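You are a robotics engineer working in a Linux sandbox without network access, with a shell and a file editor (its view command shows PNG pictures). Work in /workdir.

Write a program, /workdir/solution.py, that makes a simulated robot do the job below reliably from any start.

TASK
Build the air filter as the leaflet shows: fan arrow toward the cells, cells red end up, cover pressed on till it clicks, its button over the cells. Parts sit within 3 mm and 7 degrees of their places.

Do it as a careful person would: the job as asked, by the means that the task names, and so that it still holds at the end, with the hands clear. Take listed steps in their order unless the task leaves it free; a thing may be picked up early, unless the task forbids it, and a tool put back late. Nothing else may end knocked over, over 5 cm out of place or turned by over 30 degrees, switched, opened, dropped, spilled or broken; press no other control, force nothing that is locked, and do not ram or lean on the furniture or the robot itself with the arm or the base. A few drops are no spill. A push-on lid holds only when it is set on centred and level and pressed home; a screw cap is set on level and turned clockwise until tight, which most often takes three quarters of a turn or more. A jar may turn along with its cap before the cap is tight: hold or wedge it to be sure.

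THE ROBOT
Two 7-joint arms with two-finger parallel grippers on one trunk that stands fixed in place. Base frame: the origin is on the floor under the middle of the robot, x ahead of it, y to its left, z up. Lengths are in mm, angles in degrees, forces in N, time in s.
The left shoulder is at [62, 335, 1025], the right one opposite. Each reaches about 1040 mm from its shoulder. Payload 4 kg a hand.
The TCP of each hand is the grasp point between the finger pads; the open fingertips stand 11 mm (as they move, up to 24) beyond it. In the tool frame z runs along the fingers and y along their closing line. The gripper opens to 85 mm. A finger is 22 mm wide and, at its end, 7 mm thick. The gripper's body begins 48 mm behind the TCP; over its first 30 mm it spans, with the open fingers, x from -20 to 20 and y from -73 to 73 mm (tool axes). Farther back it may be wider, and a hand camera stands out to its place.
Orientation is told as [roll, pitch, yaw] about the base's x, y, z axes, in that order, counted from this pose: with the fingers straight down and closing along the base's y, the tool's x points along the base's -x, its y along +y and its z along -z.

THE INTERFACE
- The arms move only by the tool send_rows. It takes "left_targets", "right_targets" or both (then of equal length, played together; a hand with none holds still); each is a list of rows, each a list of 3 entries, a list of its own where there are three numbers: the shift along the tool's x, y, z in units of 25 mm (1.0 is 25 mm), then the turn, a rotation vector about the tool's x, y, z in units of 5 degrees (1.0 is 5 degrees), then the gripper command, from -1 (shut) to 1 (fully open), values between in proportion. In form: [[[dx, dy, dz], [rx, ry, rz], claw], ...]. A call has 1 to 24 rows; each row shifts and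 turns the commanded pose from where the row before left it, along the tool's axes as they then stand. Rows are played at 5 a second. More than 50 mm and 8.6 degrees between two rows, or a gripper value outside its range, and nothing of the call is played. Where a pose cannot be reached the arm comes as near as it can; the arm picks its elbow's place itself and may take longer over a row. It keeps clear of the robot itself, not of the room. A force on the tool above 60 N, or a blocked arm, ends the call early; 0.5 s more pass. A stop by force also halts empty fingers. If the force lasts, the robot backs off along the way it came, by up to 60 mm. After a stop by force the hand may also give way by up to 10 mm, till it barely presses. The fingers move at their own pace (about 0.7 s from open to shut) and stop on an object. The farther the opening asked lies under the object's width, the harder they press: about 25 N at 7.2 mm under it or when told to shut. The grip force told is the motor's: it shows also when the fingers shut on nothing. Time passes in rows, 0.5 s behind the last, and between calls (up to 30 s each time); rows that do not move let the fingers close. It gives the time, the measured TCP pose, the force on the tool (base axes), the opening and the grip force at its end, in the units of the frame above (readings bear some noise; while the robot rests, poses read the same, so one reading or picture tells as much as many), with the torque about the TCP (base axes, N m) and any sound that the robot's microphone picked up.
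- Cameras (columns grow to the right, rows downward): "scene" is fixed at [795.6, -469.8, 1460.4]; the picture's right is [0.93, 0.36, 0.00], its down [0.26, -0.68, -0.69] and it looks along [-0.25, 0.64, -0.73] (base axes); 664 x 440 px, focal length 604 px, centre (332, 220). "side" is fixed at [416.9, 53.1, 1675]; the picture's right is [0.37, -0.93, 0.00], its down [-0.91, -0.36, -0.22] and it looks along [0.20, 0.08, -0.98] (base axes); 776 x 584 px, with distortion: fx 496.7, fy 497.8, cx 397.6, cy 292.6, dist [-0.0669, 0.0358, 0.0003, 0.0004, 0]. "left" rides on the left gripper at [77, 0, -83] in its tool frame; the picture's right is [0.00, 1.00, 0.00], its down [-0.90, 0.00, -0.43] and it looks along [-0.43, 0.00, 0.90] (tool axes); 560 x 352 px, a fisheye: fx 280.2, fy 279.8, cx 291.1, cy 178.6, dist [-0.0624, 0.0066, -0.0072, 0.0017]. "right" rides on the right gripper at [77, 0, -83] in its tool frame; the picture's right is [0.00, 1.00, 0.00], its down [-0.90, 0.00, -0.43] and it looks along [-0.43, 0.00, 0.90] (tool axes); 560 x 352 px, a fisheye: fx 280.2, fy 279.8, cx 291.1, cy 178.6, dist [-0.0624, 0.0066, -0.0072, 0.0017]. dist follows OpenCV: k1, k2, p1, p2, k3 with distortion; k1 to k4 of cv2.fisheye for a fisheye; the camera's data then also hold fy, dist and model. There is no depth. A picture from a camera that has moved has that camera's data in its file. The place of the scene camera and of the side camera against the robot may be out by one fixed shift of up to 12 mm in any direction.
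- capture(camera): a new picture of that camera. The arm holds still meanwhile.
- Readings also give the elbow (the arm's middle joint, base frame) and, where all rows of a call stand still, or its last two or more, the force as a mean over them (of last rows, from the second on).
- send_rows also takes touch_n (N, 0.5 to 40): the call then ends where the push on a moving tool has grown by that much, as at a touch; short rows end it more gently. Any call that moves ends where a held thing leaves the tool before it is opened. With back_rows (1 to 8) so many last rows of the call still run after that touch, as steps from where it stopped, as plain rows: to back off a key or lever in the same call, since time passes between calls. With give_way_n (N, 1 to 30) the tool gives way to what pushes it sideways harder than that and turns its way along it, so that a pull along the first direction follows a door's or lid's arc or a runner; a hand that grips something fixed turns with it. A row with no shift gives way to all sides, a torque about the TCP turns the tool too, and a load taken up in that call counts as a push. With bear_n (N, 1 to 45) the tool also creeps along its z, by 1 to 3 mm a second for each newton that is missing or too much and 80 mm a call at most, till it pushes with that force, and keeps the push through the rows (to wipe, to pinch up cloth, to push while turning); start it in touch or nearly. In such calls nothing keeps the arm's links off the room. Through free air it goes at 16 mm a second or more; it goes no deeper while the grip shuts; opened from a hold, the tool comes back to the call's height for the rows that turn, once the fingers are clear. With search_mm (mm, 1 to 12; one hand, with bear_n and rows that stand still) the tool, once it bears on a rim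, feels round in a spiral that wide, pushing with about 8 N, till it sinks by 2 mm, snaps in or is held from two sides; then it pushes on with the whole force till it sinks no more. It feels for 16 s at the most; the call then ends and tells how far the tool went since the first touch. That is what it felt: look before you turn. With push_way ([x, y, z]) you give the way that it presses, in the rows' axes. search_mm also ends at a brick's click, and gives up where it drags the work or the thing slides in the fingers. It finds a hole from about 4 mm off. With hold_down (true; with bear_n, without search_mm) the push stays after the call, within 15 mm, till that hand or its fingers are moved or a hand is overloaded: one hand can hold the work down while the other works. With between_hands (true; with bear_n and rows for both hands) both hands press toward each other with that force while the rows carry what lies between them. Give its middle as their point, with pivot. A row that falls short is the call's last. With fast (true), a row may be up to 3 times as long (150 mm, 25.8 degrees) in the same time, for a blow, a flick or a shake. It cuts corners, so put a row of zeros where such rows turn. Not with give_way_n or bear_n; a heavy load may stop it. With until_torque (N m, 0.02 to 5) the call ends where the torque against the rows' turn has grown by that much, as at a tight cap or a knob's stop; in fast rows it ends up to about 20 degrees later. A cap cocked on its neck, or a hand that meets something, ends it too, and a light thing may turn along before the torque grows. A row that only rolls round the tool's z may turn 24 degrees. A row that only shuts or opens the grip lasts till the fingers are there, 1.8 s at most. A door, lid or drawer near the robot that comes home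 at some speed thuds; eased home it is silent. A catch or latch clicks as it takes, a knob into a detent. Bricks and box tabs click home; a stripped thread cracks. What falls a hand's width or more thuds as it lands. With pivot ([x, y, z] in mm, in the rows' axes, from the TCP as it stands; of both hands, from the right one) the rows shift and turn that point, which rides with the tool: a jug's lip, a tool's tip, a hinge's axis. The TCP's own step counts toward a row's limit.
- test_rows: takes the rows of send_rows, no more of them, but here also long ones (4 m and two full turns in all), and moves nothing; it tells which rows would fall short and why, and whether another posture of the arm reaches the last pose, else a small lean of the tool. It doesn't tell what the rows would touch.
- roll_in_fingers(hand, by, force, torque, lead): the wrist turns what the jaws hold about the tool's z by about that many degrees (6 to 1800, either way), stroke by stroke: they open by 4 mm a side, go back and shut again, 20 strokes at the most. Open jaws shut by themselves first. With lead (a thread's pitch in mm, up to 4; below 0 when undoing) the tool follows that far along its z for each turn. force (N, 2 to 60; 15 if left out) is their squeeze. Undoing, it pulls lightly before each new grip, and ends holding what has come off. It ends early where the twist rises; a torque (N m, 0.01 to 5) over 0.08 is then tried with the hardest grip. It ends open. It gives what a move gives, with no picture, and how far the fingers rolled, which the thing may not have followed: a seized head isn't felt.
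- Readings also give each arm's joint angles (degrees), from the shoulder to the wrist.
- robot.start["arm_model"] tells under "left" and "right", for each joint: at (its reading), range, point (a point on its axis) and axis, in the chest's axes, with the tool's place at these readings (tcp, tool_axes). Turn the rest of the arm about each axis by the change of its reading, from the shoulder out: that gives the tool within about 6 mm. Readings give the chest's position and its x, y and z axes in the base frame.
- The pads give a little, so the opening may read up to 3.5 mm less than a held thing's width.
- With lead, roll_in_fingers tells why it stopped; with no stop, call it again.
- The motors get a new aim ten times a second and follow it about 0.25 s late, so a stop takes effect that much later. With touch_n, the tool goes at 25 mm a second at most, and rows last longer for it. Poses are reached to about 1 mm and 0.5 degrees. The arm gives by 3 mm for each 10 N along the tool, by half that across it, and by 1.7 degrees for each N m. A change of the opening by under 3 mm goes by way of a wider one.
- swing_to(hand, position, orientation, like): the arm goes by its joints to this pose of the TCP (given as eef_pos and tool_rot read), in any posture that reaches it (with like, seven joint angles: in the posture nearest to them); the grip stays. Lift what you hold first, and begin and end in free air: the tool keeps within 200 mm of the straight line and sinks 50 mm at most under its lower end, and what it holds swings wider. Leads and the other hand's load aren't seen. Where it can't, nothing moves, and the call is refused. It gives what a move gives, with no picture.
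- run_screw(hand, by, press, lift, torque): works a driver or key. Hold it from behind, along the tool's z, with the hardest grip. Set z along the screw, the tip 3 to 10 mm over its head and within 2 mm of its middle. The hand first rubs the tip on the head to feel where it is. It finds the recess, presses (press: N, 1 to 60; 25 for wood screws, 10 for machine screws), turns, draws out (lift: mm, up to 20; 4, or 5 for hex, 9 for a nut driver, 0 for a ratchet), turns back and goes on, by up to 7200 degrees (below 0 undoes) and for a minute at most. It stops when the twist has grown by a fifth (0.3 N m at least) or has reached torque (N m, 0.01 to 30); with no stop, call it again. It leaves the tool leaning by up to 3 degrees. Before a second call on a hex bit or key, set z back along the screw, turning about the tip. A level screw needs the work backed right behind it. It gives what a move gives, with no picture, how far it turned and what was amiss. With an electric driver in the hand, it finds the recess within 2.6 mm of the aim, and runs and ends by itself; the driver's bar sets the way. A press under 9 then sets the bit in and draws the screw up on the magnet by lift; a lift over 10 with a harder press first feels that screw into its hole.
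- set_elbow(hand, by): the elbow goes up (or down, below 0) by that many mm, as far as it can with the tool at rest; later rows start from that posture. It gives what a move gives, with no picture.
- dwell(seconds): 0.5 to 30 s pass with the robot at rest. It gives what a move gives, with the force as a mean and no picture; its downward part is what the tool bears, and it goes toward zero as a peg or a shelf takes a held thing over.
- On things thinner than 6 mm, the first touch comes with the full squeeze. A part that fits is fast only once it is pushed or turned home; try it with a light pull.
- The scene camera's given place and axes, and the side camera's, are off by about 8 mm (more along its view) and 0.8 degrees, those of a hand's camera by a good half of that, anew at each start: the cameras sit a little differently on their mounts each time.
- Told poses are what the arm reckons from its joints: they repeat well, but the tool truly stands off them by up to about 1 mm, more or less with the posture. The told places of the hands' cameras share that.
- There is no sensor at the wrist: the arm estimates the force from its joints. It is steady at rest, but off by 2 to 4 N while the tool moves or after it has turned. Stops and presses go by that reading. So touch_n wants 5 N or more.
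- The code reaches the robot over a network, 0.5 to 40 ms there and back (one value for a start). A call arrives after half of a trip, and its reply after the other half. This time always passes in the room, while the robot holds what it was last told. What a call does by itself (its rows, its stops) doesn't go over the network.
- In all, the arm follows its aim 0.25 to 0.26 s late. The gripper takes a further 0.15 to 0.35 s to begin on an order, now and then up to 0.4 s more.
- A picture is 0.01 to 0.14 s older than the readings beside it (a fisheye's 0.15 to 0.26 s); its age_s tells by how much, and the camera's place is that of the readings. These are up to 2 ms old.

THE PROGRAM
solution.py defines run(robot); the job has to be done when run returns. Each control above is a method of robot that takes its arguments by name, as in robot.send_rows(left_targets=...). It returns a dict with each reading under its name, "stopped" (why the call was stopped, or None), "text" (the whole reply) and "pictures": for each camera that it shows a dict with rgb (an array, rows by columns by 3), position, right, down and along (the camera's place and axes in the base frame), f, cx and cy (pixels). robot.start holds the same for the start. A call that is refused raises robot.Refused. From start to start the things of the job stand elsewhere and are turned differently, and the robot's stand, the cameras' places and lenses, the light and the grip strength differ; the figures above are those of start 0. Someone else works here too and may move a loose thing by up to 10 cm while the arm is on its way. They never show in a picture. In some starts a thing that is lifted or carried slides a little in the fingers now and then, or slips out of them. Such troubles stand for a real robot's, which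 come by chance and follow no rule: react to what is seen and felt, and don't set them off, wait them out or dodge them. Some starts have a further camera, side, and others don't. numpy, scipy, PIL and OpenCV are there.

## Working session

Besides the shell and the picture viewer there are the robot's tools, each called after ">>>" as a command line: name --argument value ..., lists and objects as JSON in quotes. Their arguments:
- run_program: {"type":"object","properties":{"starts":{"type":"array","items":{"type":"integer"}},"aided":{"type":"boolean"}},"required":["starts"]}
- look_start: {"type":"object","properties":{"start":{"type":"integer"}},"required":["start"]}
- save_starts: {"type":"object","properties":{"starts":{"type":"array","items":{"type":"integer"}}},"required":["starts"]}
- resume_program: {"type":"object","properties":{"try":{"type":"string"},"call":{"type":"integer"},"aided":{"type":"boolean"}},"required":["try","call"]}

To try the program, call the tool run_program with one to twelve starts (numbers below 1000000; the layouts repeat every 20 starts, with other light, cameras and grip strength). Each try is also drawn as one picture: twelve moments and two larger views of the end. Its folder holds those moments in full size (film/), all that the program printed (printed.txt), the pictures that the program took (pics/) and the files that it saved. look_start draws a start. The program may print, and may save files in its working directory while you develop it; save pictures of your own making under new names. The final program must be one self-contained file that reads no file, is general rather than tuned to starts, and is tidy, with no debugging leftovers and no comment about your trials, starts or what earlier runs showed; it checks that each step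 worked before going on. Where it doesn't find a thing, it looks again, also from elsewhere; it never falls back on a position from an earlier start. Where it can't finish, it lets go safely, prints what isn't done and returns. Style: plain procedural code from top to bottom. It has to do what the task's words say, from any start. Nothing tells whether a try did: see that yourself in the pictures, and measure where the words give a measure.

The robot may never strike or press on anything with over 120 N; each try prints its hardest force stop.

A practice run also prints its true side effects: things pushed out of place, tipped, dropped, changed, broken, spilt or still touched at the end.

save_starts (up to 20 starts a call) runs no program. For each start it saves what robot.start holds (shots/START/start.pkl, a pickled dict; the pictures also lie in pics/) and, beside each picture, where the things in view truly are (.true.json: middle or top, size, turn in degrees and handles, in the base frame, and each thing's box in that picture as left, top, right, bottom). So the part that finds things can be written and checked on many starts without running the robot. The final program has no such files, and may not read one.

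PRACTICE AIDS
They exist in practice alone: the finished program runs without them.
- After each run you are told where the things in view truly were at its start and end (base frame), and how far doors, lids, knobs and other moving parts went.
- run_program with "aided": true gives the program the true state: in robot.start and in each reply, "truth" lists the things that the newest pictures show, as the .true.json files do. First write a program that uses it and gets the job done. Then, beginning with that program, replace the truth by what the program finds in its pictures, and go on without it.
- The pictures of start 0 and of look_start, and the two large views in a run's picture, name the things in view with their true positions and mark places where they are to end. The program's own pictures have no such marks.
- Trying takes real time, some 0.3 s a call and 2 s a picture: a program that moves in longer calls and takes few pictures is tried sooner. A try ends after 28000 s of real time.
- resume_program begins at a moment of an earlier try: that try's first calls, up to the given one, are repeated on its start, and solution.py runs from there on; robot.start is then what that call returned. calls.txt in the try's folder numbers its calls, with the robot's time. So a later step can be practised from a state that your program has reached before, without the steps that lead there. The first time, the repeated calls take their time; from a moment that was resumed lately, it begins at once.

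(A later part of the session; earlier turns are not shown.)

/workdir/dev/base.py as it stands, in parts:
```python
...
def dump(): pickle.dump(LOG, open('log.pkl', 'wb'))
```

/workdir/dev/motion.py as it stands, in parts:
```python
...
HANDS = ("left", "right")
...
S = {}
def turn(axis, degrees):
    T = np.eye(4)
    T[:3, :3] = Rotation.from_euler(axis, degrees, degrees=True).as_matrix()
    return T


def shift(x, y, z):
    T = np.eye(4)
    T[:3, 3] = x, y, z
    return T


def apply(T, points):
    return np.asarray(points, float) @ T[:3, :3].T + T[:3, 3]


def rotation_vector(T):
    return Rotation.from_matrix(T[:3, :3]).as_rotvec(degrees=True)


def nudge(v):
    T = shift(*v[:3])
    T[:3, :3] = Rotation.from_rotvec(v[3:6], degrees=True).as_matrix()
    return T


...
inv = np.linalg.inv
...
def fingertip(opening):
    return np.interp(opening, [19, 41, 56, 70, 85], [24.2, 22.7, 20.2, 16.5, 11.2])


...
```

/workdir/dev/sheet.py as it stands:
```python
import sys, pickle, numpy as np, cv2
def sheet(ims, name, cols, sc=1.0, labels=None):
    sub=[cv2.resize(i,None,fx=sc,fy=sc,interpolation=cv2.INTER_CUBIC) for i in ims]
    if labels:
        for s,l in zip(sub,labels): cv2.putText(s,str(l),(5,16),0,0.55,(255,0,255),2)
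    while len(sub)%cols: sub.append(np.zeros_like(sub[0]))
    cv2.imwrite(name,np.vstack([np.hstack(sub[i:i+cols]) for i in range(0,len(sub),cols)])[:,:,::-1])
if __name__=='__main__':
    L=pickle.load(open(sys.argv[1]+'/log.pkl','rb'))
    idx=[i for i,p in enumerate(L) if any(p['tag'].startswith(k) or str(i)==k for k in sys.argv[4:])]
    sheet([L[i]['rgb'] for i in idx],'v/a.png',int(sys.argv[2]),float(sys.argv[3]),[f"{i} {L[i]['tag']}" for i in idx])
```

```bash
cd /workdir && python3 dev/sheet.py runs/005_start3 3 0.95 survey calib && ls runs/005_start3 runs/005_start3/pics | head -30; cat runs/005_start3/printed.txt | cut -c1-220 | head -60
```

```text
runs/005_start3:
calls.txt
film
film.png
log.pkl
pics
printed.txt
solution.py

runs/005_start3/pics:
000_left.json
000_left.png
000_right.json
000_right.png
000_scene.json
000_scene.png
000_side.json
000_side.png
005_left.json
005_left.png
008_left.json
008_left.png
010_left.json
010_left.png
013_left.json
013_left.png
015_left.json
015_left.png
018_left.json
018_left.png
   calib [587.3  56.1 814.9] [1.4, 0.1, -0.2] w 85.3 0.0 [21.9, 46.6, -21.7, 89.8, 48.4, 42.0, 96.9]  []
   calib [587.6  55.9 814.6] [1.3, -2.2, -1.4] w 85.3 0.1 [20.6, 52.1, -13.6, 70.2, 12.3, 59.2, 42.5]  []
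   calib [587.4  56.1 814.9] [-0.5, -3.9, -2.1] w 85.3 0.1 [26.5, 41.5, -1.2, 96.6, 2.0, 21.9, -1.1]  []
   calib [587.2  56.2 814.8] [0.3, -4.0, -1.6] w 85.3 0.1 [32.7, 51.1, 10.8, 71.0, -9.9, 58.9, -42.8]  []
   calib [587.6  56.  814.7] [-0.1, -1.4, -1.1] w 85.3 0.1 [43.7, 53.9, 33.7, 71.8, -30.2, 62.9, -119.7]  []
   calib [567.   41.3 814.8] [-1.2, -1.0, 1.3] w 85.3 0.1 [38.0, 48.3, 16.2, 82.5, -40.6, 43.9, -103.7]  []
   calib [567.3  42.  814.5] [0.5, -2.4, -0.1] w 85.3 0.0 [39.9, 55.5, 8.3, 60.8, -7.3, 64.2, -45.4]  []
   calib [567.4  42.  814.8] [-1.1, -1.2, -0.2] w 85.3 0.0 [34.1, 45.0, -3.2, 88.7, 4.6, 26.6, -2.9]  []
   calib [567.3  41.7 814.7] [-1.0, -0.6, 0.5] w 85.3 0.1 [29.7, 56.5, -15.0, 60.5, 14.0, 64.4, 42.3]  []
   calib [567.2  41.5 814.7] [-0.1, 0.4, 0.4] w 85.3 0.1 [22.2, 60.3, -34.4, 59.6, 31.8, 68.6, 123.0]  []
dust filter left cost 2.0 180 0 0 180
   hover [621.6 243.5 847.8] [1.5, -3.0, 0.0] w 85.3 0.0 [13.4, 45.4, 9.0, 76.0, -7.4, 59.3, 7.7]  []
   down 0.34 [622.3 244.2 778. ] [-2.5, 1.6, -0.5] w 54.3 0.1 [12.9, 51.2, 8.0, 78.8, -8.0, 50.7, 8.3]  []
   grip [622.3 244.2 778.1] [-1.7, 1.8, -0.2] w 40.0 25.0 [12.9, 51.2, 8.0, 78.8, -8.1, 50.7, 8.3]  []
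   lift [622.4 244.  848.7] [-0.4, -0.1, 1.0] w 40.0 26.2 [13.9, 45.5, 9.9, 75.8, -8.2, 59.5, 8.3]  []
   carry [655.4 139.8 852.2] [-0.4, 2.2, 0.9] w 40.0 26.0 [25.8, 53.0, 18.8, 60.5, -16.0, 68.7, -33.9]  []
   above 0.25 [605.2 115.5 810.9] [-1.6, 1.0, 0.2] w 40.0 25.6 [30.6, 50.8, 18.0, 74.0, -16.4, 57.6, -36.2]  []
   in: left 4.1 [604.7 115.6 786.4] [2.2, -0.2, 1.1] w 40.0 26.2 [30.4, 52.7, 17.4, 74.9, -16.9, 54.8, -35.8] stopped in row 15 (left hand): the force on the tool changed by as much as was asked; the commanded pose now l
   search: left 4.2 [604.3 114.4 786.5] [-1.3, -2.2, 7.7] w 40.0 25.2 [30.0, 52.6, 16.6, 75.0, -16.3, 54.4, -35.7]  ['the left tool went since the first touch: [-0.4, -1.2, -0.1]']
   rel [-56.8  -1.1  11. ]
carbon block left cost 0.0 0 0 0 180
   hover [495.2  27.4 842.2] [0.5, -0.6, 0.5] w 84.8 0.0 [26.5, 42.7, -14.0, 84.7, 11.6, 54.3, 49.7]  []
   down 0.29 [493.9  26.2 777.4] [-1.7, 0.2, 0.4] w 54.1 0.0 [27.4, 48.3, -12.7, 87.5, 13.3, 45.9, 48.2]  []
   grip [493.9  26.2 777.5] [-1.2, -0.6, 0.0] w 40.0 20.9 [27.4, 48.3, -12.7, 87.5, 13.3, 45.9, 48.2]  []
   lift [495.3  27.4 842.3] [-1.4, -0.6, -0.7] w 40.0 20.7 [27.1, 42.5, -12.9, 84.7, 10.7, 54.2, 50.4]  []
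   carry [655.  142.2 846.4] [-1.0, -1.1, -0.2] w 40.0 21.3 [24.5, 53.2, 16.1, 60.5, -13.6, 68.1, -34.8]  []
   above 0.04 [622.1 123.3 810.4] [-1.6, -0.3, 0.2] w 40.0 20.9 [27.8, 52.4, 15.5, 69.9, -13.9, 59.7, -36.3]  []
   in: left 3.2 [622.4 123.5 785.5] [0.8, -0.2, 1.4] w 40.0 20.8 [27.6, 54.4, 15.0, 70.7, -14.3, 56.9, -35.9] stopped in row 16 (left hand): the force on the tool changed by as much as was asked; the commanded pose now l
   search: left 2.6 [623.2 124.1 784.9] [-1.6, 1.7, 7.5] w 40.0 20.5 [27.1, 54.3, 14.4, 70.8, -13.9, 56.5, -35.9]  ['the left tool went since the first touch: [0.8, 0.4, -0.2]']
   rel [-36.2   0.4  11. ]
carbon block left cost 0.2 0 0 0 180
   hover [644.  -24.8 842.9] [2.2, -0.2, -0.3] w 85.3 0.0 [35.0, 63.3, 13.5, 38.4, -12.2, 79.4, -44.0]  []
   down 0.33 [643.8 -21.8 778.1] [0.4, -0.2, -2.6] w 54.1 0.2 [35.0, 66.6, 12.9, 43.3, -12.5, 71.2, -43.2]  []
   grip [643.8 -21.8 778.3] [0.6, -0.4, -2.6] w 40.0 25.7 [35.0, 66.5, 12.9, 43.3, -12.5, 71.2, -43.2]  []
   lift [644.3 -24.7 842.9] [-0.5, 0.6, -1.0] w 40.0 26.0 [34.9, 63.3, 13.1, 38.3, -11.9, 79.4, -44.1]  []
   carry [655.7 137.3 847.3] [0.0, -0.2, -1.7] w 40.0 25.7 [23.8, 53.5, 13.8, 59.4, -11.8, 68.8, -36.4]  []
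   above 0.71 [644.5 133.8 809.7] [-0.1, -0.6, -1.3] w 40.0 26.0 [25.2, 54.8, 14.8, 64.4, -13.5, 62.8, -35.5]  []
   in: left 4.7 [644.4 133.9 787. ] [-0.6, 0.0, 0.3] w 40.0 25.6 [25.1, 56.5, 14.4, 65.4, -13.8, 60.2, -35.3] stopped in row 15 (left hand): the force on the tool changed by as much as was asked; the commanded pose now l
   search: left 4.5 [645.3 134.9 786.8] [-1.2, 5.0, 9.5] w 40.0 25.3 [24.9, 56.3, 13.9, 65.8, -13.2, 59.4, -35.1]  ['the left tool went since the first touch: [0.8, 1.1, -0.1]']
   rel [-12.1   0.1  11. ]
fan left cost 4.7 0 0 3 0
   hover [676.5  31.9 842.2] [0.2, -0.5, 0.2] w 84.8 0.0 [28.8, 63.7, 11.9, 37.4, -11.1, 79.9, -34.9]  []
   down 0.16 [678.1  35.3 778.2] [1.0, 1.6, 2.8] w 54.1 0.0 [28.7, 67.3, 11.4, 41.4, -11.3, 72.4, -34.1]  []
   grip [678.1  35.3 778.4] [0.6, 1.3, 3.2] w 40.0 21.0 [28.7, 67.3, 11.4, 41.4, -11.3, 72.4, -34.1]  []
   lift [676.6  31.7 842.6] [0.1, 2.2, 1.4] w 40.0 21.2 [28.7, 63.8, 11.5, 37.2, -10.8, 80.0, -35.1]  []
   carry [657.5 137.8 846.3] [1.7, 3.5, 1.4] w 40.0 20.9 [8.4, 55.8, -22.4, 57.9, 19.3, 70.0, 126.4]  []
   above 0.34 [667.6 145.7 810. ] [0.8, 4.0, -0.2] w 40.0 21.0 [7.7, 59.1, -21.9, 57.7, 20.1, 66.9, 127.1]  []
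   in: left 0.1 [667.7 145.9 782.4] [1.0, -0.3, 2.5] w 40.0 21.2 [7.8, 61.1, -21.6, 58.8, 20.7, 63.8, 126.7] stopped in row 16 (left hand): the force on the tool changed by as much as was asked; the commanded pose now li
   rel [ 8.9  0.2 11. ]
cell left cost 0.0 20 0 0 180
   hover [518.   80.6 847.3] [0.3, -0.7, 1.4] w 85.3 0.1 [14.1, 42.9, -24.7, 86.5, 20.5, 55.0, 113.9]  []
   down 0.54 [518.5  81.1 778.3] [-1.6, 1.2, -0.5] w 31.7 0.0 [15.3, 49.0, -22.4, 89.3, 23.6, 46.5, 111.5]  []
   grip [518.5  81.1 778.4] [-1.6, 0.8, -0.2] w 17.9 19.3 [15.3, 49.0, -22.4, 89.3, 23.6, 46.5, 111.5]  []
   lift [517.9  80.3 847.4] [-0.1, 0.7, -0.7] w 17.9 19.3 [14.4, 42.9, -24.2, 86.3, 20.0, 55.2, 114.2]  []
   carry [656.4 140.2 852.8] [-0.3, -2.5, -1.3] w 17.9 19.3 [26.8, 53.4, 21.5, 60.1, -18.3, 69.5, -32.1]  []
   above 0.35 [683.3 153.8 810.4] [-0.8, -3.0, -0.4] w 17.9 19.2 [23.8, 59.2, 20.6, 55.4, -18.9, 68.2, -30.7]  []
   in: left -0.5 [683.4 153.5 782.2] [-1.9, 0.8, 6.0] w 17.9 19.3 [23.7, 61.2, 20.0, 56.4, -19.3, 65.2, -30.4]  []
   rel [30.9 -0.1  9. ]
cell left cost 14.9 280 12 0 180
   hover [ 644.5 -176.   849.5] [0.1, -0.4, -1.7] w 85.3 0.0 [42.7, 70.0, 8.4, 22.9, -7.1, 75.5, -3.7]  []
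```

View /workdir/v/a.png

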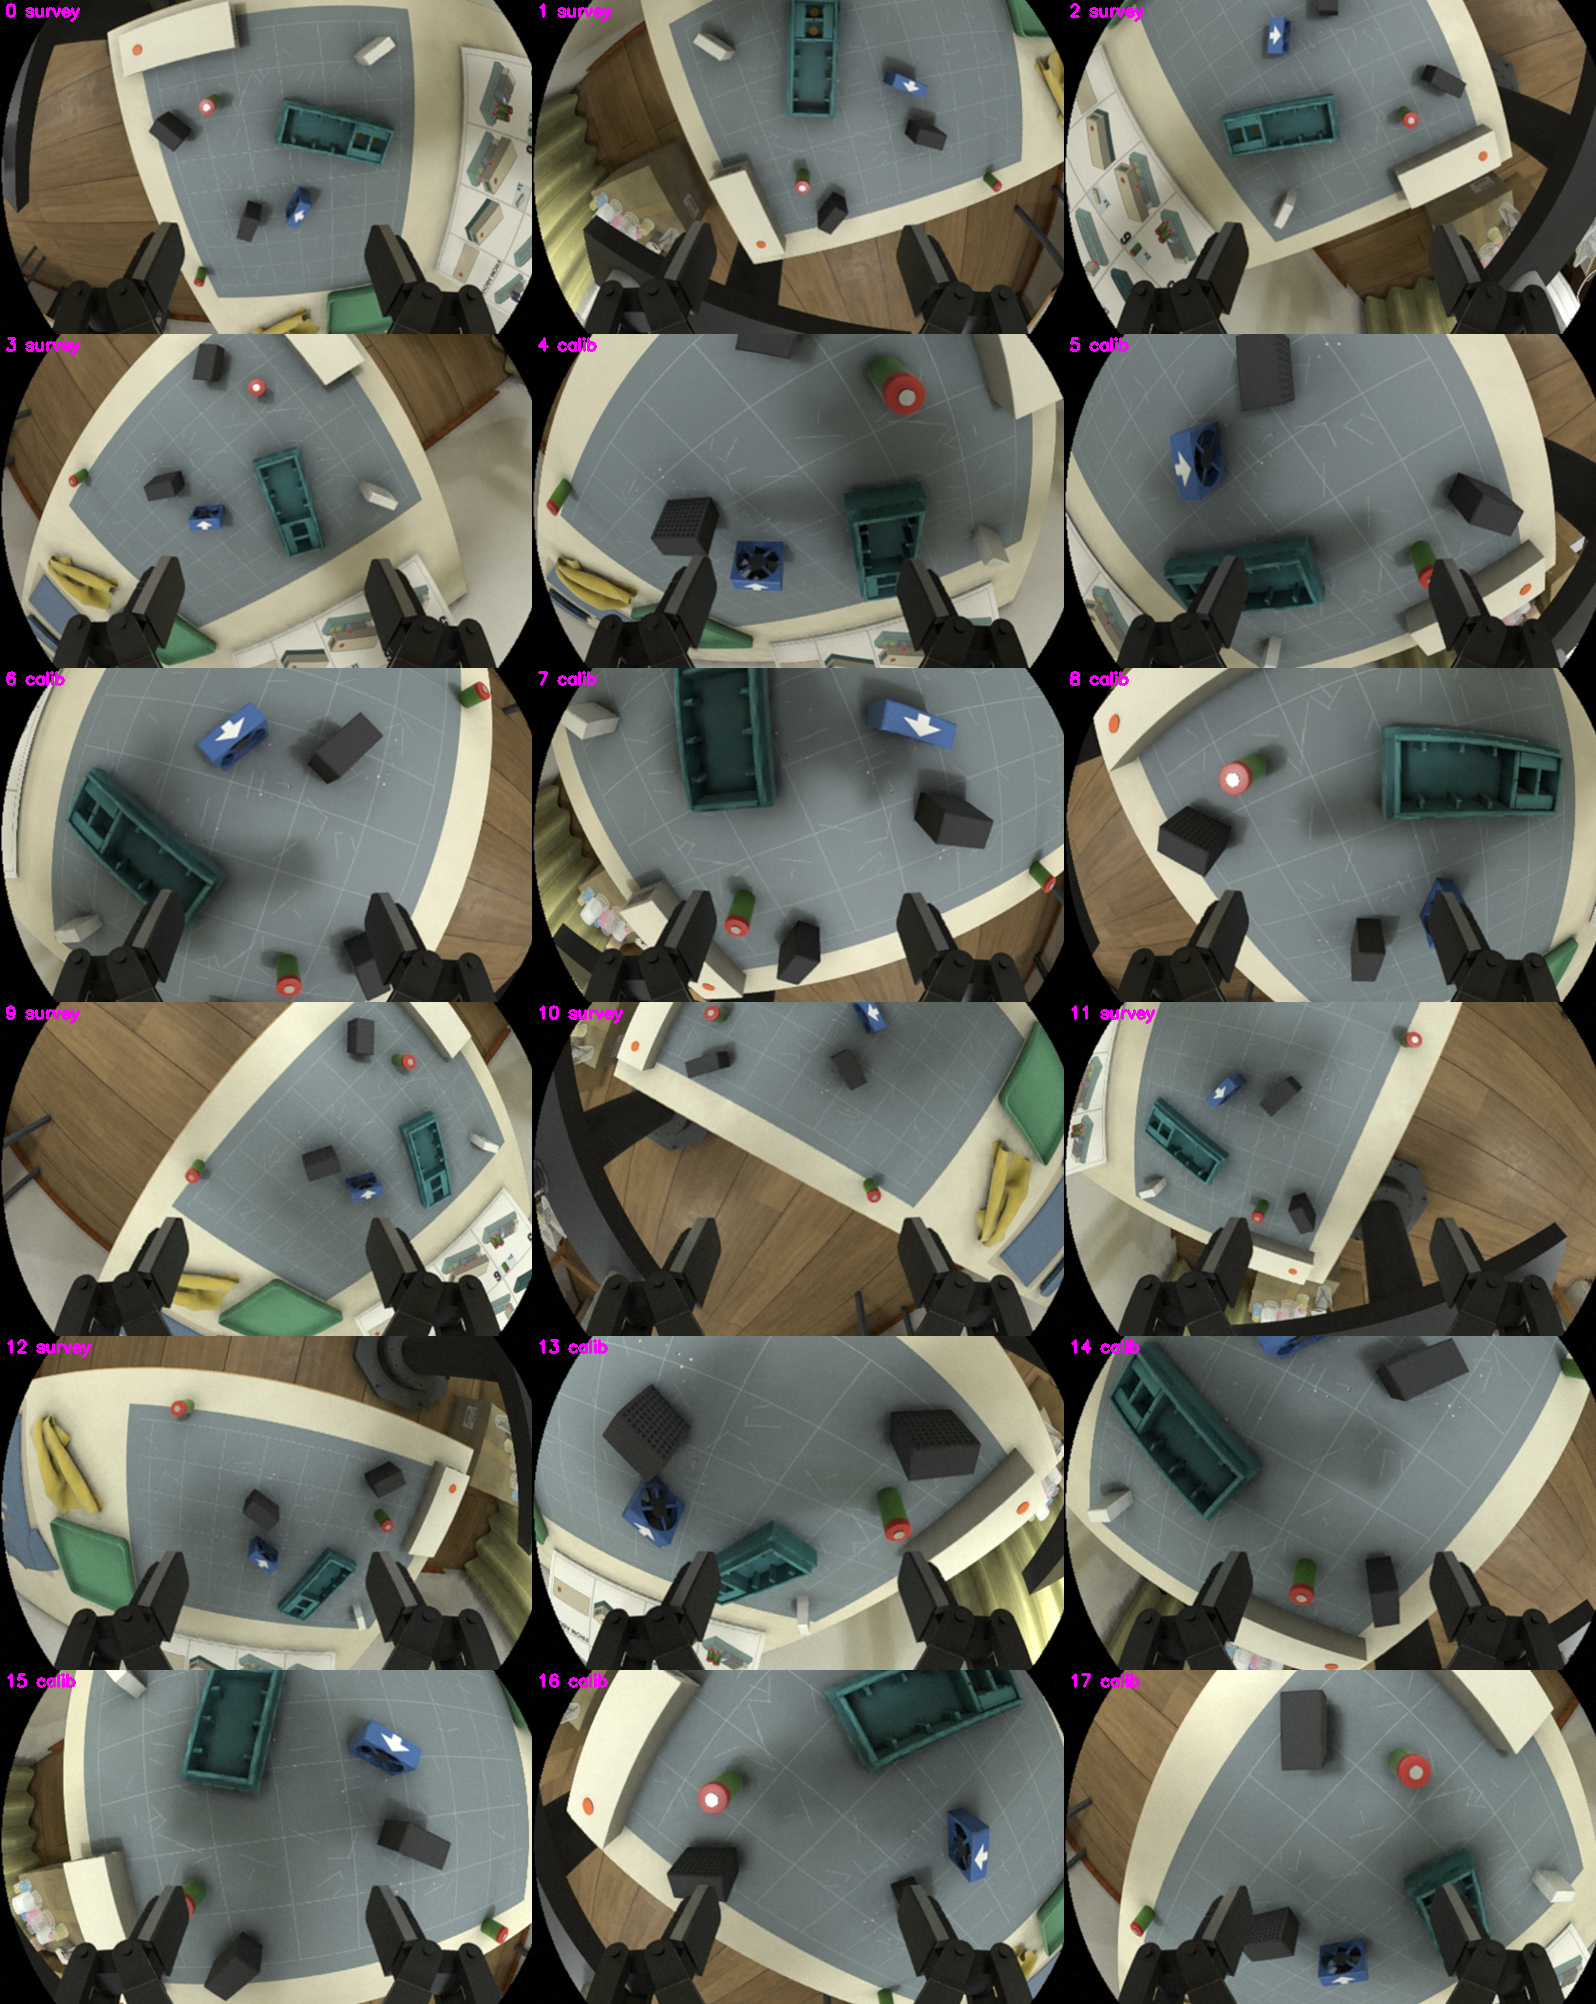

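```bash
cd /workdir && python3 dev/sheet.py runs/005_start3 4 0.8 "hover dust" "grip dust" "over dust" "above dust" "after dust" "hover fan" "grip fan" "over fan" "above fan" "after fan" "hover cell" "grip cell" "over cell" "above cell" "after cell" "hover cover" "grip cover" "over cover" "above cover" "after cover"
```

```text
(no output)
```

View /workdir/v/a.png

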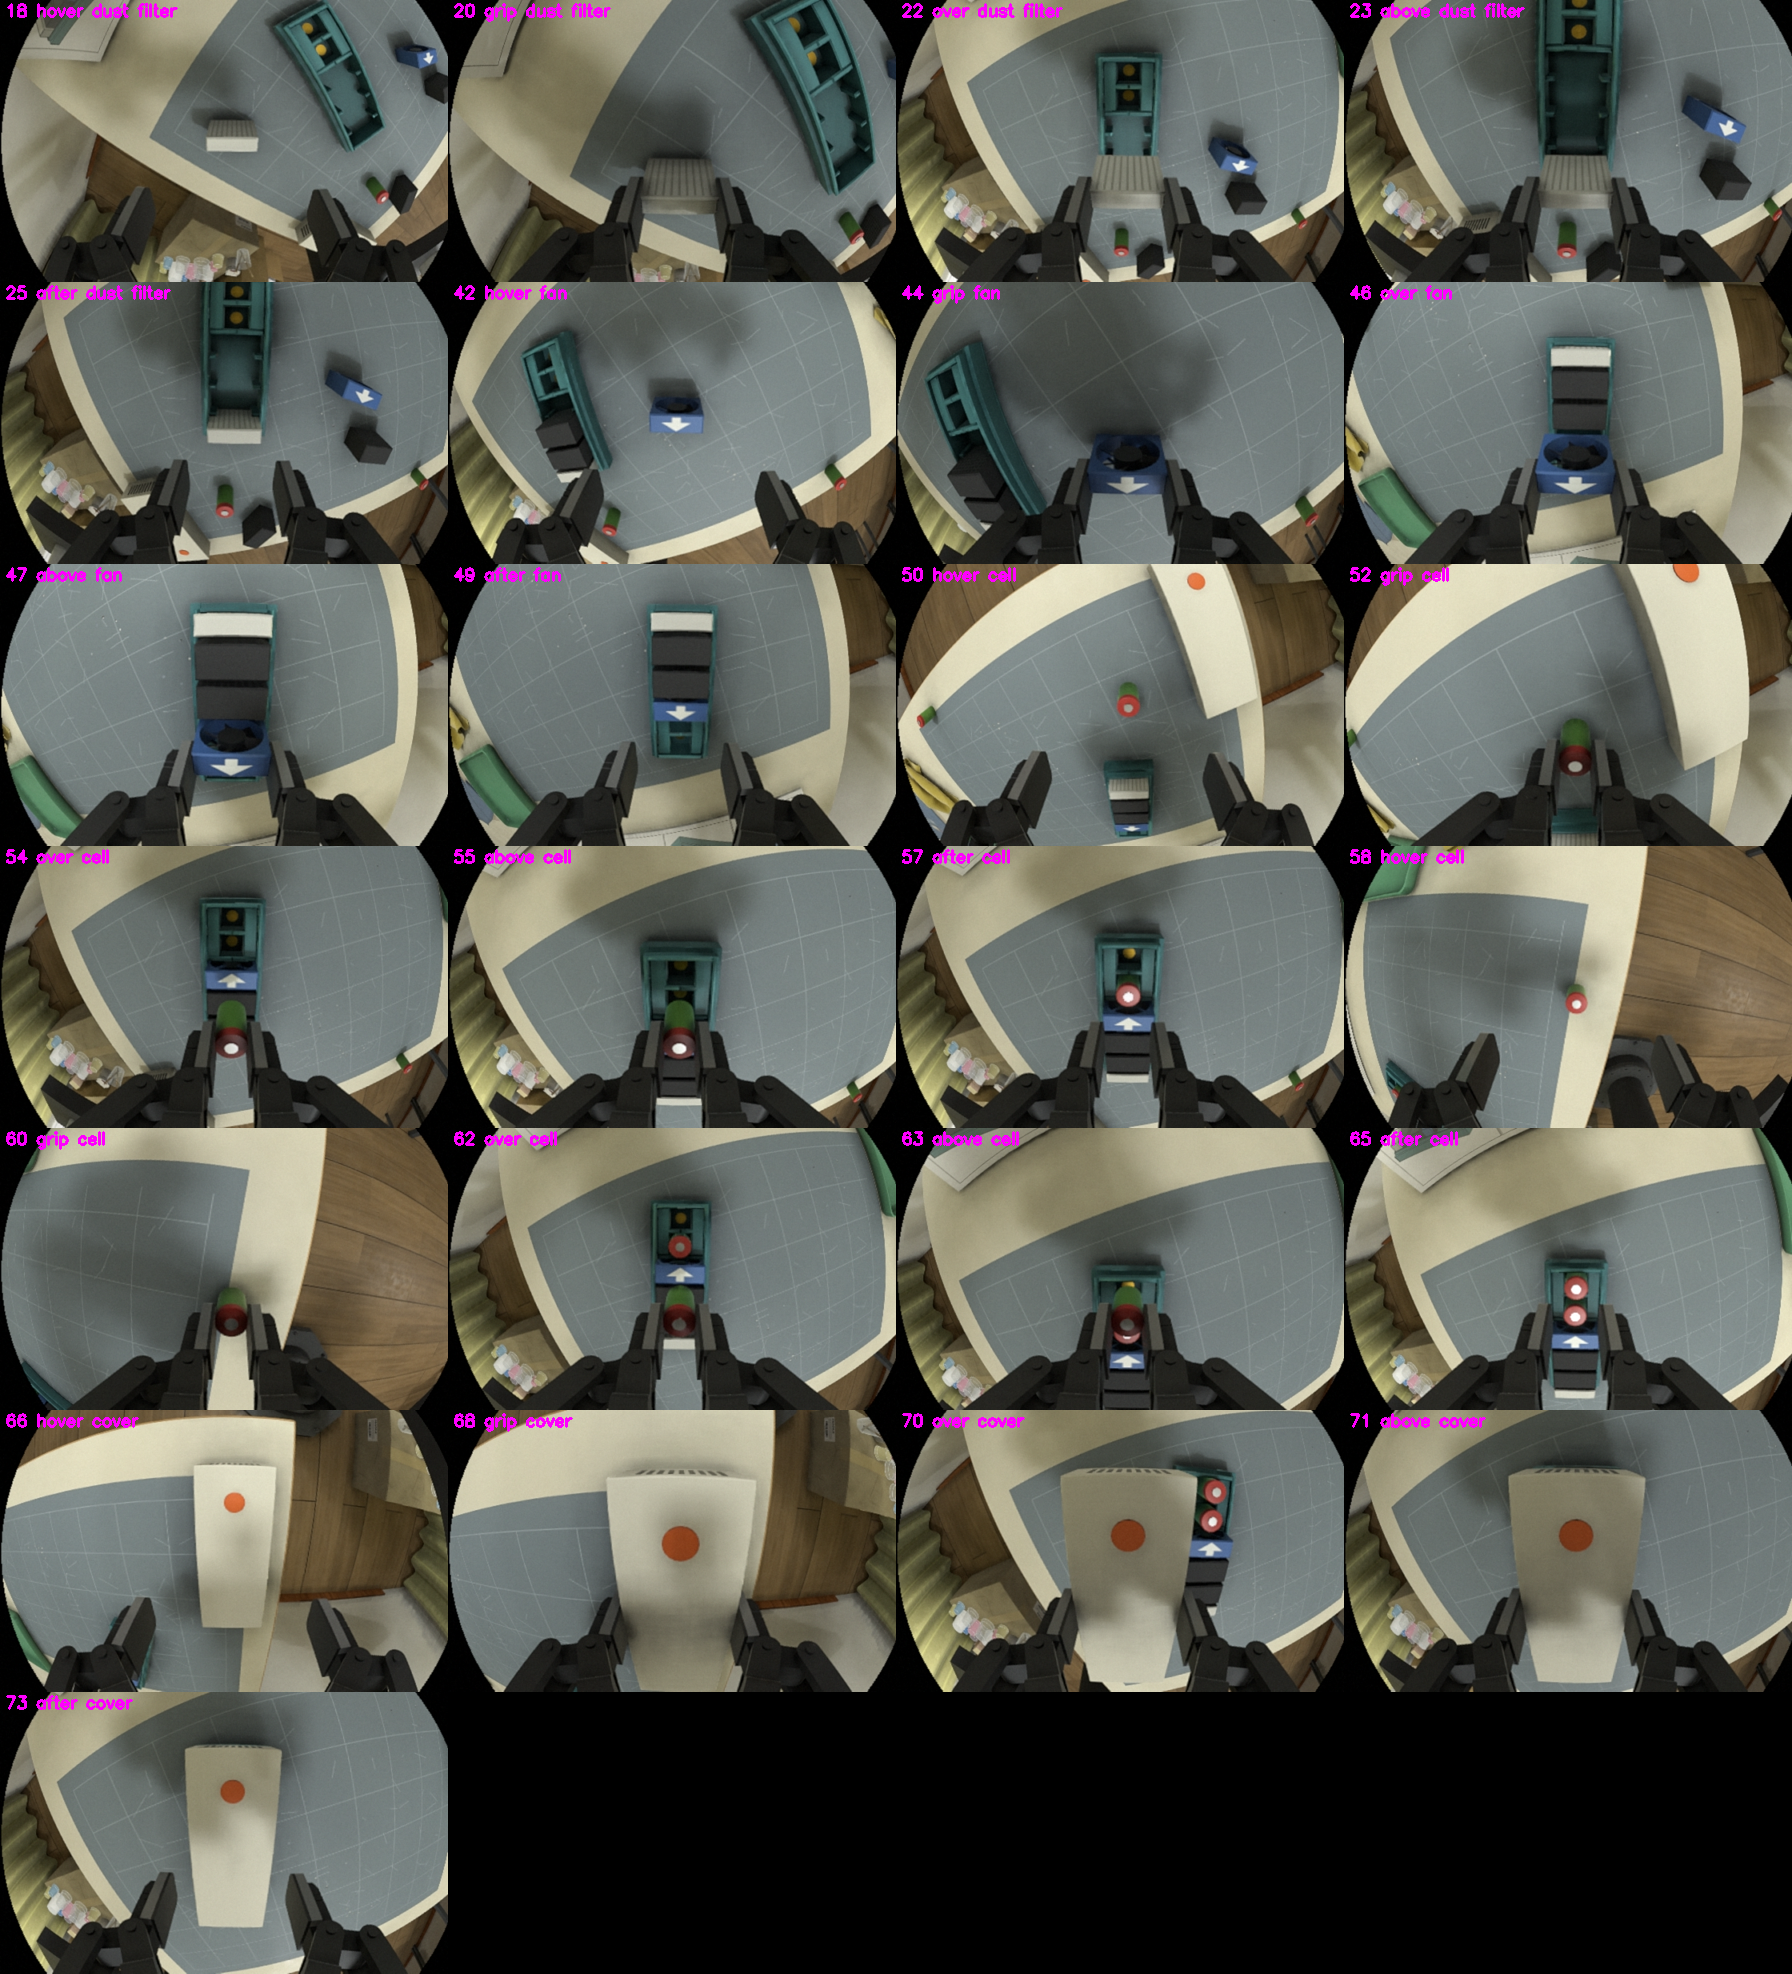

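```bash
cd /workdir && cat > dev/camera.py <<'EOF'


def camera(view):
    return view["told"] @ S["mount"][view["hand"]]


def project(view, points):
    x, y, z = np.moveaxis(apply(inv(camera(view)), points), -1, 0)
    k = list(view["dist"]) + [0] * 5
    if view["fisheye"]:
        radius = np.hypot(x, y) + 1e-9
        t = np.minimum(np.arctan2(radius, z), 1.35)
        scale = t * np.polyval([k[3], k[2], k[1], k[0], 1], t * t) / radius
    else:
        z = np.maximum(z, 0.6 * np.hypot(x, y) + 1e-9)
        scale = np.polyval([k[4], k[1], k[0], 1], (x * x + y * y) / (z * z)) / z
    return (np.stack([x * scale, y * scale], -1) * view["focal"] + view["centre"]).astype(np.float32)


def sample(image, pixels):
    """Values of the image at an array of pixel positions; zero outside of it."""
    flat = pixels.reshape(-1, 2)
    grid = np.resize(flat, (len(flat) // 1024 + 1, 1024, 2))
    values = cv2.remap(image, grid, None, cv2.INTER_LINEAR).reshape(-1, *image.shape[2:])
    return values[:len(flat)].reshape(pixels.shape[:-1] + image.shape[2:])


def box_grid(low, high, count=5):
    return np.array(list(itertools.product(*np.linspace(low, high, count).T)))


def mask_gripper(view, margin):
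    """Marks the pixels that show the room, and neither the fingers nor the rim of the lens."""
    rows, columns = view["image"].shape[:2]
    clear = np.zeros((rows, columns), np.uint8)
    cv2.circle(clear, np.int32(view["centre"]).tolist(), int(view["focal"][0] * (0.98 if view["fisheye"] else 3)), 1, -1)
    tip, half = fingertip(view["opening"]), view["opening"] / 2
    for side, (low, high) in itertools.product((-1, 1), (((-11, half, tip - 38), (11, half + 8, tip)),
                                                         ((-14, half, tip - 60), (14, half + 15, tip - 22)),
                                                         ((-19, half + 2, -75), (19, half + 30, tip - 42)),
                                                         ((-19, 20, -75), (19, 75, -42)))):
        outline = cv2.convexHull(project(view, apply(view["tool"], box_grid(low, high) * (1, side, 1))))
        cv2.fillConvexPoly(clear, np.int32(np.round(outline)), 0)
    view["clear"] = cv2.erode(clear, np.ones((2 * margin + 1,) * 2), borderValue=0).astype(np.float32)


def new_view(picture, hand, pose, opening):
    told = shift(*picture["position"])
    told[:3, :3] = Rotation.from_matrix(np.array([picture[k] for k in ("right", "down", "along")]).T).as_matrix()
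    view = dict(hand=hand, told=told, tool=pose, opening=opening, fisheye=picture.get("model") == "fisheye",
                focal=(picture["f"], picture.get("fy", picture["f"])), centre=(picture["cx"], picture["cy"]),
                dist=picture.get("dist", ()), image=cv2.GaussianBlur(np.float32(picture["rgb"]), (0, 0), 0.7))
    mask_gripper(view, 2 if hand in S["calibrated"] else 16)
    return view


def level_grid(centre, half, step, height):
    x, y = np.meshgrid(*(centre[k] + np.arange(-half, half + step / 2, step) for k in (0, 1)))
    return np.dstack([x, y, np.full_like(x, height)])


def texture(view, grid, fine, coarse):
    """The picture's band-passed brightness laid on a level grid, and where it is valid."""
    pixels = project(view, grid)
    grey = np.log(sample(view["image"], pixels).mean(2) + 20)
    valid = np.uint8(sample(view["clear"], pixels) > 0.99)
    band = cv2.GaussianBlur(grey, (0, 0), fine) - cv2.GaussianBlur(grey, (0, 0), coarse)
    return band, cv2.erode(valid, np.ones((3 * coarse,) * 2)) > 0


def table_height(views, centre):
    """The height of the level plane on which the views agree best."""
    heights, scores = np.arange(centre[2] - 400, centre[2] - 60, 8.0), []
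    for height in heights:
        bands, valid = map(np.array, zip(*(texture(view, level_grid(centre, 360, 6, height), 2, 6) for view in views)))
        bands = np.tanh(10 * bands) * valid
        scores.append((bands.sum(0) ** 2 - (bands ** 2).sum(0)).sum() / ((valid.sum(0) - 1) * (bands ** 2).sum(0)).sum())
    return heights[np.argmax(scores)]


def peak_offset(before, at, after):
    return 0.5 * (before - after) / np.minimum(before - 2 * at + after, -1e-9)


def match_marks(views, centre, half, step, search):
    """Pairs of sight lines, in the cameras' frames, to the same marks on the table."""
    grid, patch, pairs = level_grid(centre, half, step, S["table"]), 16, []
    maps = [texture(view, grid, 1, 4) for view in views]
    bands = [np.tanh(band * 25) for band, _ in maps]
    valid = [cv2.erode(np.uint8(ok), np.ones((2 * patch + 1,) * 2)) for _, ok in maps]
    frames = [inv(camera(view)) for view in views]
    for a, view in enumerate(views):
        inner = np.pad(valid[a][patch + search:-patch - search, patch + search:-patch - search], patch + search)
        corners = cv2.goodFeaturesToTrack(bands[a], 150, 0.01, patch, mask=inner, blockSize=patch)
        for (x, y), b in itertools.product([] if corners is None else np.int32(corners[:, 0]), range(len(views))):
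            if b == a or not valid[b][y, x]:
                continue
            cut = [bands[k][y - r:y + r + 1, x - r:x + r + 1] for k, r in ((b, patch + search), (a, patch))]
            fit = cv2.matchTemplate(*cut, cv2.TM_CCOEFF_NORMED)
            _, best, _, (i, j) = cv2.minMaxLoc(fit)
            if best > 0.7 and 0 < min(i, j) and max(i, j) < 2 * search:
                offset = (i - search + peak_offset(*fit[j, i - 1:i + 2]), j - search + peak_offset(*fit[j - 1:j + 2, i]), 0)
                pairs.append((view, views[b], apply(frames[a], grid[y, x]), apply(frames[b], grid[y, x] + step * np.array(offset))))
    return pairs


def calibrate(views, centre, stages):
    """Fits how one hand's camera sits on its mount, and the table's height. Returns the share of marks that agree."""
    hand, agreeing = views[0]["hand"], 0.0
    for half, step, search in stages:
        pairs = match_marks(views, centre, half, step, search)
        if len(pairs) < 30:
            return 0.0
        told = np.array([[pair[k]["told"] for pair in pairs] for k in (0, 1)])
        sights = np.array([[pair[k] for pair in pairs] for k in (2, 3)])

        def gaps(v):
            poses = told @ nudge(v)
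            ways = np.einsum("knij,knj->kni", poses[..., :3, :3], sights)
            hits = poses[..., :2, 3] + ways[..., :2] * ((v[6] - poses[..., 2, 3]) / ways[..., 2])[..., None]
            return np.r_[(hits[0] - hits[1]).ravel(), v[:3] * step / 20, v[3:6] * step / 2]

        guess = np.r_[S["mount"][hand][:3, 3], rotation_vector(S["mount"][hand]), S["table"]]
        for scale in (search * step / 4, step / 2):
            result = least_squares(gaps, guess, loss="cauchy", f_scale=scale)
            guess = result.x
        S["mount"][hand], S["table"] = nudge(guess), guess[6]
        agreeing = np.mean(np.abs(result.fun) < step)
        if S.get("verbose"): print(len(pairs), guess.round(2), np.median(np.abs(result.fun)).round(2), round(agreeing, 2))
    return agreeing
EOF
cat > dev/off.py <<'EOF'
import pickle, sys, time, glob, os
sys.path.insert(0, '/workdir/dev')
for f in ('motion', 'camera', 'vision'):
    if os.path.exists(f'/workdir/dev/{f}.py'): exec(compile(open(f'/workdir/dev/{f}.py').read(), f, 'exec'))
from sheet import sheet
np.set_printoptions(suppress=True, linewidth=200)
NAMES = {'filter housing':'housing','dust filter':'dust filter','carbon block':'carbon block','filter fan':'fan','battery cell':'cell','filter cover':'cover'}
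RUNS = ['runs/004_start0'] + [f'runs/005_start{k}' for k in (1,3,6,12,13,16)]
def load(run, cal=True):
    L = pickle.load(open(run+'/log.pkl','rb'))
    S['mount'] = {h: np.eye(4) for h in HANDS}; S['calibrated'] = set()
    if cal:
        c = pickle.load(open(run+'/cal.pkl','rb')); S['mount'] = c['mount']; S['table'] = c['table']; S['calibrated'] = set(HANDS)
    return L
def V(p): return new_view(p, p['hand'], p['tool'], p['opening'])
def truth(p): return [dict(kind=NAMES[t['name']], pose=shift(*t['centre'])@turn('z', t['yaw']), tilt=t['tilt']) for t in p['truth'] if t['name'] in NAMES]
EOF
cat > dev/t3.py <<'EOF'
exec(open('dev/off.py').read())
S['verbose']=1
for run in RUNS:
    L = load(run, False); print(run)
    tabs=[]
    for hand in HANDS:
        t=time.time()
        sv=[V(p) for p in L if p['hand']==hand and p['tag']=='survey']; cv=[V(p) for p in L if p['hand']==hand and p['tag']=='calib']
        c=sv[0]['tool'][:3,3]
        S['table']=table_height(sv,c); print(hand, S['table'], time.time()-t)
        calibrate(sv,c,((400,2,16),(350,1,8)))
        calibrate(sv+cv,cv[0]['tool'][:3,3],((250,1,12),(220,0.6,5)))
        print(time.time()-t); tabs.append(S['table'])
    pickle.dump(dict(mount=S['mount'],table=np.mean(tabs)),open(run+'/cal.pkl','wb'))
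EOF
python3 dev/t3.py
```

```text
runs/004_start0
left 896.1 0.24222564697265625
0.5808994770050049
right 896.1 0.22058749198913574
0.4878253936767578
runs/005_start1
left 897.0 0.20627832412719727
0.5075807571411133
right 894.9 0.2368471622467041
0.5439743995666504
runs/005_start3
left 895.7 0.23638057708740234
0.49782323837280273
right 896.1 0.210784912109375
0.4764587879180908
runs/005_start6
left 887.1 0.21629571914672852
0.4902219772338867
right 895.3 0.2131645679473877
0.4804568290710449
runs/005_start12
left 897.4 0.21017169952392578
0.46335268020629883
right 896.7 0.218827486038208
0.4828367233276367
runs/005_start13
left 896.9 0.22241926193237305
0.4952259063720703
right 895.1 0.23611688613891602
0.5228815078735352
runs/005_start16
left 889.7 0.24631094932556152
0.5591640472412109
right 897.3 0.24809908866882324
0.5475003719329834camera:77: RuntimeWarning: invalid value encountered in scalar divide
```

```bash
cd /workdir && python3 - <<'EOF'
s=open('dev/camera.py').read()
s=s.replace("scores.append((bands.sum(0) ** 2 - (bands ** 2).sum(0)).sum() / ((valid.sum(0) - 1) * (bands ** 2).sum(0)).sum())","scores.append((bands.sum(0) ** 2 - (bands ** 2).sum(0)).sum() / (((valid.sum(0) - 1) * (bands ** 2).sum(0)).sum() + 2000))")
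s=s.replace("    return heights[np.argmax(scores)]","    if S.get('verbose'): print(np.round(scores,2))\n    return heights[np.argmax(scores)]")
open('dev/camera.py','w').write(s)
EOF
python3 dev/t3.py
```

```text
runs/004_start0
[-0.08 -0.06 -0.04 -0.02  0.    0.03  0.05  0.08  0.11  0.14  0.17  0.21  0.26  0.29  0.33  0.38  0.42  0.46  0.48  0.51  0.53  0.53  0.52  0.5   0.47  0.43  0.39  0.32  0.26  0.2   0.15  0.11  0.07
  0.04  0.01  0.01 -0.   -0.01  0.   -0.01  0.    0.    0.  ]
left 728.1 0.22699356079101562
211 [  0.04   6.55 163.45  -0.27   0.06   0.05 896.12] 0.24 1.0
0.8652706146240234
[ 0.01  0.03  0.05  0.07  0.1   0.13  0.17  0.2   0.23  0.26  0.3   0.34  0.37  0.4   0.44  0.49  0.53  0.57  0.6   0.63  0.65  0.66  0.65  0.63  0.59  0.54  0.49  0.44  0.38  0.32  0.26  0.21  0.16
  0.12  0.08  0.04  0.   -0.03 -0.03 -0.02 -0.   -0.    0.  ]
right 728.1 0.23839879035949707
171 [  0.27   3.71 170.29  -0.01  -0.01  -0.   890.58] 0.16 1.0
0.7413907051086426
runs/005_start1
[-0.05 -0.04 -0.02 -0.    0.03  0.05  0.08  0.11  0.14  0.16  0.19  0.23  0.27  0.32  0.37  0.41  0.45  0.5   0.53  0.58  0.61  0.64  0.66  0.67  0.66  0.64  0.61  0.56  0.5   0.43  0.37  0.3   0.22
  0.16  0.11  0.07  0.02 -0.   -0.01 -0.01 -0.    0.    0.  ]
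left 745.0 0.2332015037536621
187 [  -0.1    84.9     1.04    0.05   -0.11   -0.   1080.59] 0.16 1.0
0.7113709449768066
[-0.01  0.01  0.02  0.03  0.04  0.06  0.08  0.1   0.13  0.15  0.19  0.23  0.28  0.32  0.37  0.42  0.47  0.52  0.55  0.58  0.6   0.61  0.61  0.6   0.59  0.55  0.52  0.46  0.41  0.35  0.3   0.23  0.17
  0.11  0.05  0.02 -0.02 -0.03 -0.03 -0.02 -0.   -0.    0.  ]
right 734.9 0.22983002662658691
228 [  -0.25   84.51    1.77   -0.1    -0.18   -0.01 1077.29] 0.26 1.0
0.7381470203399658
runs/005_start3
[-0.02 -0.01  0.01  0.03  0.05  0.08  0.11  0.14  0.18  0.22  0.26  0.3   0.34  0.38  0.42  0.46  0.51  0.55  0.59  0.63  0.66  0.68  0.69  0.68  0.65  0.61  0.56  0.5   0.43  0.37  0.31  0.24  0.17
  0.11  0.07  0.02 -0.01 -0.03 -0.03 -0.03 -0.01 -0.    0.  ]
left 735.7 0.22672009468078613
180 [  0.17   5.48 164.88  -0.12  -0.16   0.1  892.49] 0.25 1.0
0.7089114189147949
[ 0.    0.02  0.05  0.07  0.1   0.13  0.17  0.21  0.25  0.3   0.35  0.39  0.43  0.48  0.53  0.57  0.62  0.66  0.68  0.7   0.69  0.68  0.64  0.6   0.54  0.47  0.4   0.32  0.25  0.19  0.13  0.09  0.06
  0.05  0.03 -0.   -0.01 -0.02 -0.02 -0.02 -0.01  0.    0.  ]
right 712.1 0.2267768383026123
253 [  0.11  43.74  86.74   0.07  -0.16  -0.01 983.61] 0.1 1.0
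0.7229373455047607
runs/005_start6
[-0.09 -0.08 -0.06 -0.05 -0.03 -0.01  0.02  0.04  0.07  0.1   0.15  0.19  0.23  0.28  0.33  0.39  0.43  0.48  0.52  0.57  0.6   0.62  0.63  0.63  0.61  0.57  0.52  0.46  0.38  0.31  0.23  0.15  0.09
  0.04  0.02  0.01  0.01  0.01  0.02  0.02  0.01  0.    0.  ]
left 743.1 0.21568679809570312
218 [   0.03   55.63   61.56   31.59    0.43    0.17 1011.23] 0.18 0.99
0.6624388694763184
[0.01 0.02 0.04 0.06 0.08 0.1  0.13 0.16 0.19 0.23 0.27 0.31 0.36 0.41 0.46 0.51 0.55 0.59 0.62 0.64 0.65 0.65 0.63 0.6  0.56 0.51 0.46 0.4  0.35 0.31 0.27 0.23 0.19 0.16 0.13 0.1  0.09 0.07 0.05
 0.03 0.01 0.   0.  ]
right 719.3 0.20411419868469238
251 [  0.29   1.19 176.81   0.24  -0.03   0.07 881.78] 0.19 1.0
0.6856393814086914
runs/005_start12
[-0.07 -0.06 -0.05 -0.03 -0.01  0.01  0.04  0.08  0.12  0.16  0.2   0.23  0.27  0.31  0.35  0.41  0.46  0.5   0.54  0.58  0.62  0.65  0.67  0.68  0.67  0.65  0.61  0.57  0.51  0.46  0.4   0.33  0.26
  0.2   0.13  0.06  0.01 -0.02 -0.02 -0.02  0.   -0.    0.  ]
left 745.4 0.20769882202148438
191 [  0.12  26.35 124.2    0.12  -0.03   0.01 944.28] 0.12 0.99
0.6316559314727783
[-0.05 -0.04 -0.03 -0.03 -0.01  0.02  0.04  0.07  0.09  0.12  0.16  0.2   0.24  0.28  0.33  0.38  0.43  0.49  0.54  0.59  0.64  0.67  0.69  0.69  0.67  0.64  0.58  0.52  0.45  0.36  0.27  0.19  0.1
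  0.04 -0.02 -0.05 -0.06 -0.05 -0.05 -0.04 -0.01 -0.    0.  ]
right 736.7 0.21489787101745605
160 [ -0.07  34.83 105.38  -0.09  -0.21  -0.01 962.69] 0.23 0.99
0.6778280735015869
runs/005_start13
[-0.06 -0.05 -0.04 -0.03 -0.02 -0.    0.01  0.03  0.05  0.09  0.12  0.15  0.19  0.22  0.26  0.3   0.34  0.38  0.41  0.44  0.48  0.51  0.54  0.57  0.57  0.55  0.53  0.49  0.43  0.37  0.3   0.24  0.17
  0.1   0.05  0.02 -0.    0.   -0.   -0.   -0.   -0.    0.  ]
left 752.9 0.20682668685913086
121 [  0.29  -6.3  191.9    0.47  -0.08   0.01 868.98] 0.17 1.0
0.6432709693908691
[ 0.05  0.07  0.09  0.12  0.14  0.17  0.2   0.23  0.27  0.3   0.34  0.38  0.42  0.46  0.51  0.55  0.58  0.62  0.64  0.66  0.67  0.67  0.65  0.62  0.57  0.52  0.46  0.39  0.34  0.28  0.22  0.17  0.12
  0.08  0.04  0.03  0.01  0.   -0.01 -0.01 -0.   -0.    0.  ]
right 719.1 0.21856307983398438
187 [  -0.11   86.75   -3.51    0.65   -0.13   -0.07 1082.8 ] 0.32 1.0
0.6802072525024414
runs/005_start16
[ 0.01  0.03  0.05  0.08  0.13  0.17  0.21  0.24  0.28  0.31  0.34  0.38  0.42  0.46  0.51  0.55  0.58  0.61  0.64  0.67  0.69  0.7   0.69  0.68  0.65  0.61  0.56  0.5   0.44  0.37  0.31  0.24  0.18
  0.14  0.08  0.05  0.02  0.    0.01  0.   -0.    0.    0.  ]
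left 729.7 0.19022750854492188
295 [ -0.08  33.96 106.82   0.08  -0.05  -0.   962.92] 0.2 1.0
0.6318879127502441
[-0.04 -0.02 -0.    0.02  0.04  0.06  0.09  0.12  0.16  0.19  0.23  0.28  0.33  0.38  0.44  0.5   0.55  0.6   0.65  0.68  0.7   0.71  0.7   0.68  0.64  0.6   0.55  0.49  0.43  0.37  0.31  0.26  0.19
  0.14  0.1   0.05  0.01 -0.02 -0.03 -0.02 -0.01 -0.    0.  ]
right 729.3 0.20209813117980957
181 [   0.03   54.54   65.24    0.36   -0.09    0.01 1009.77] 0.18 0.99
0.6323385238647461
```

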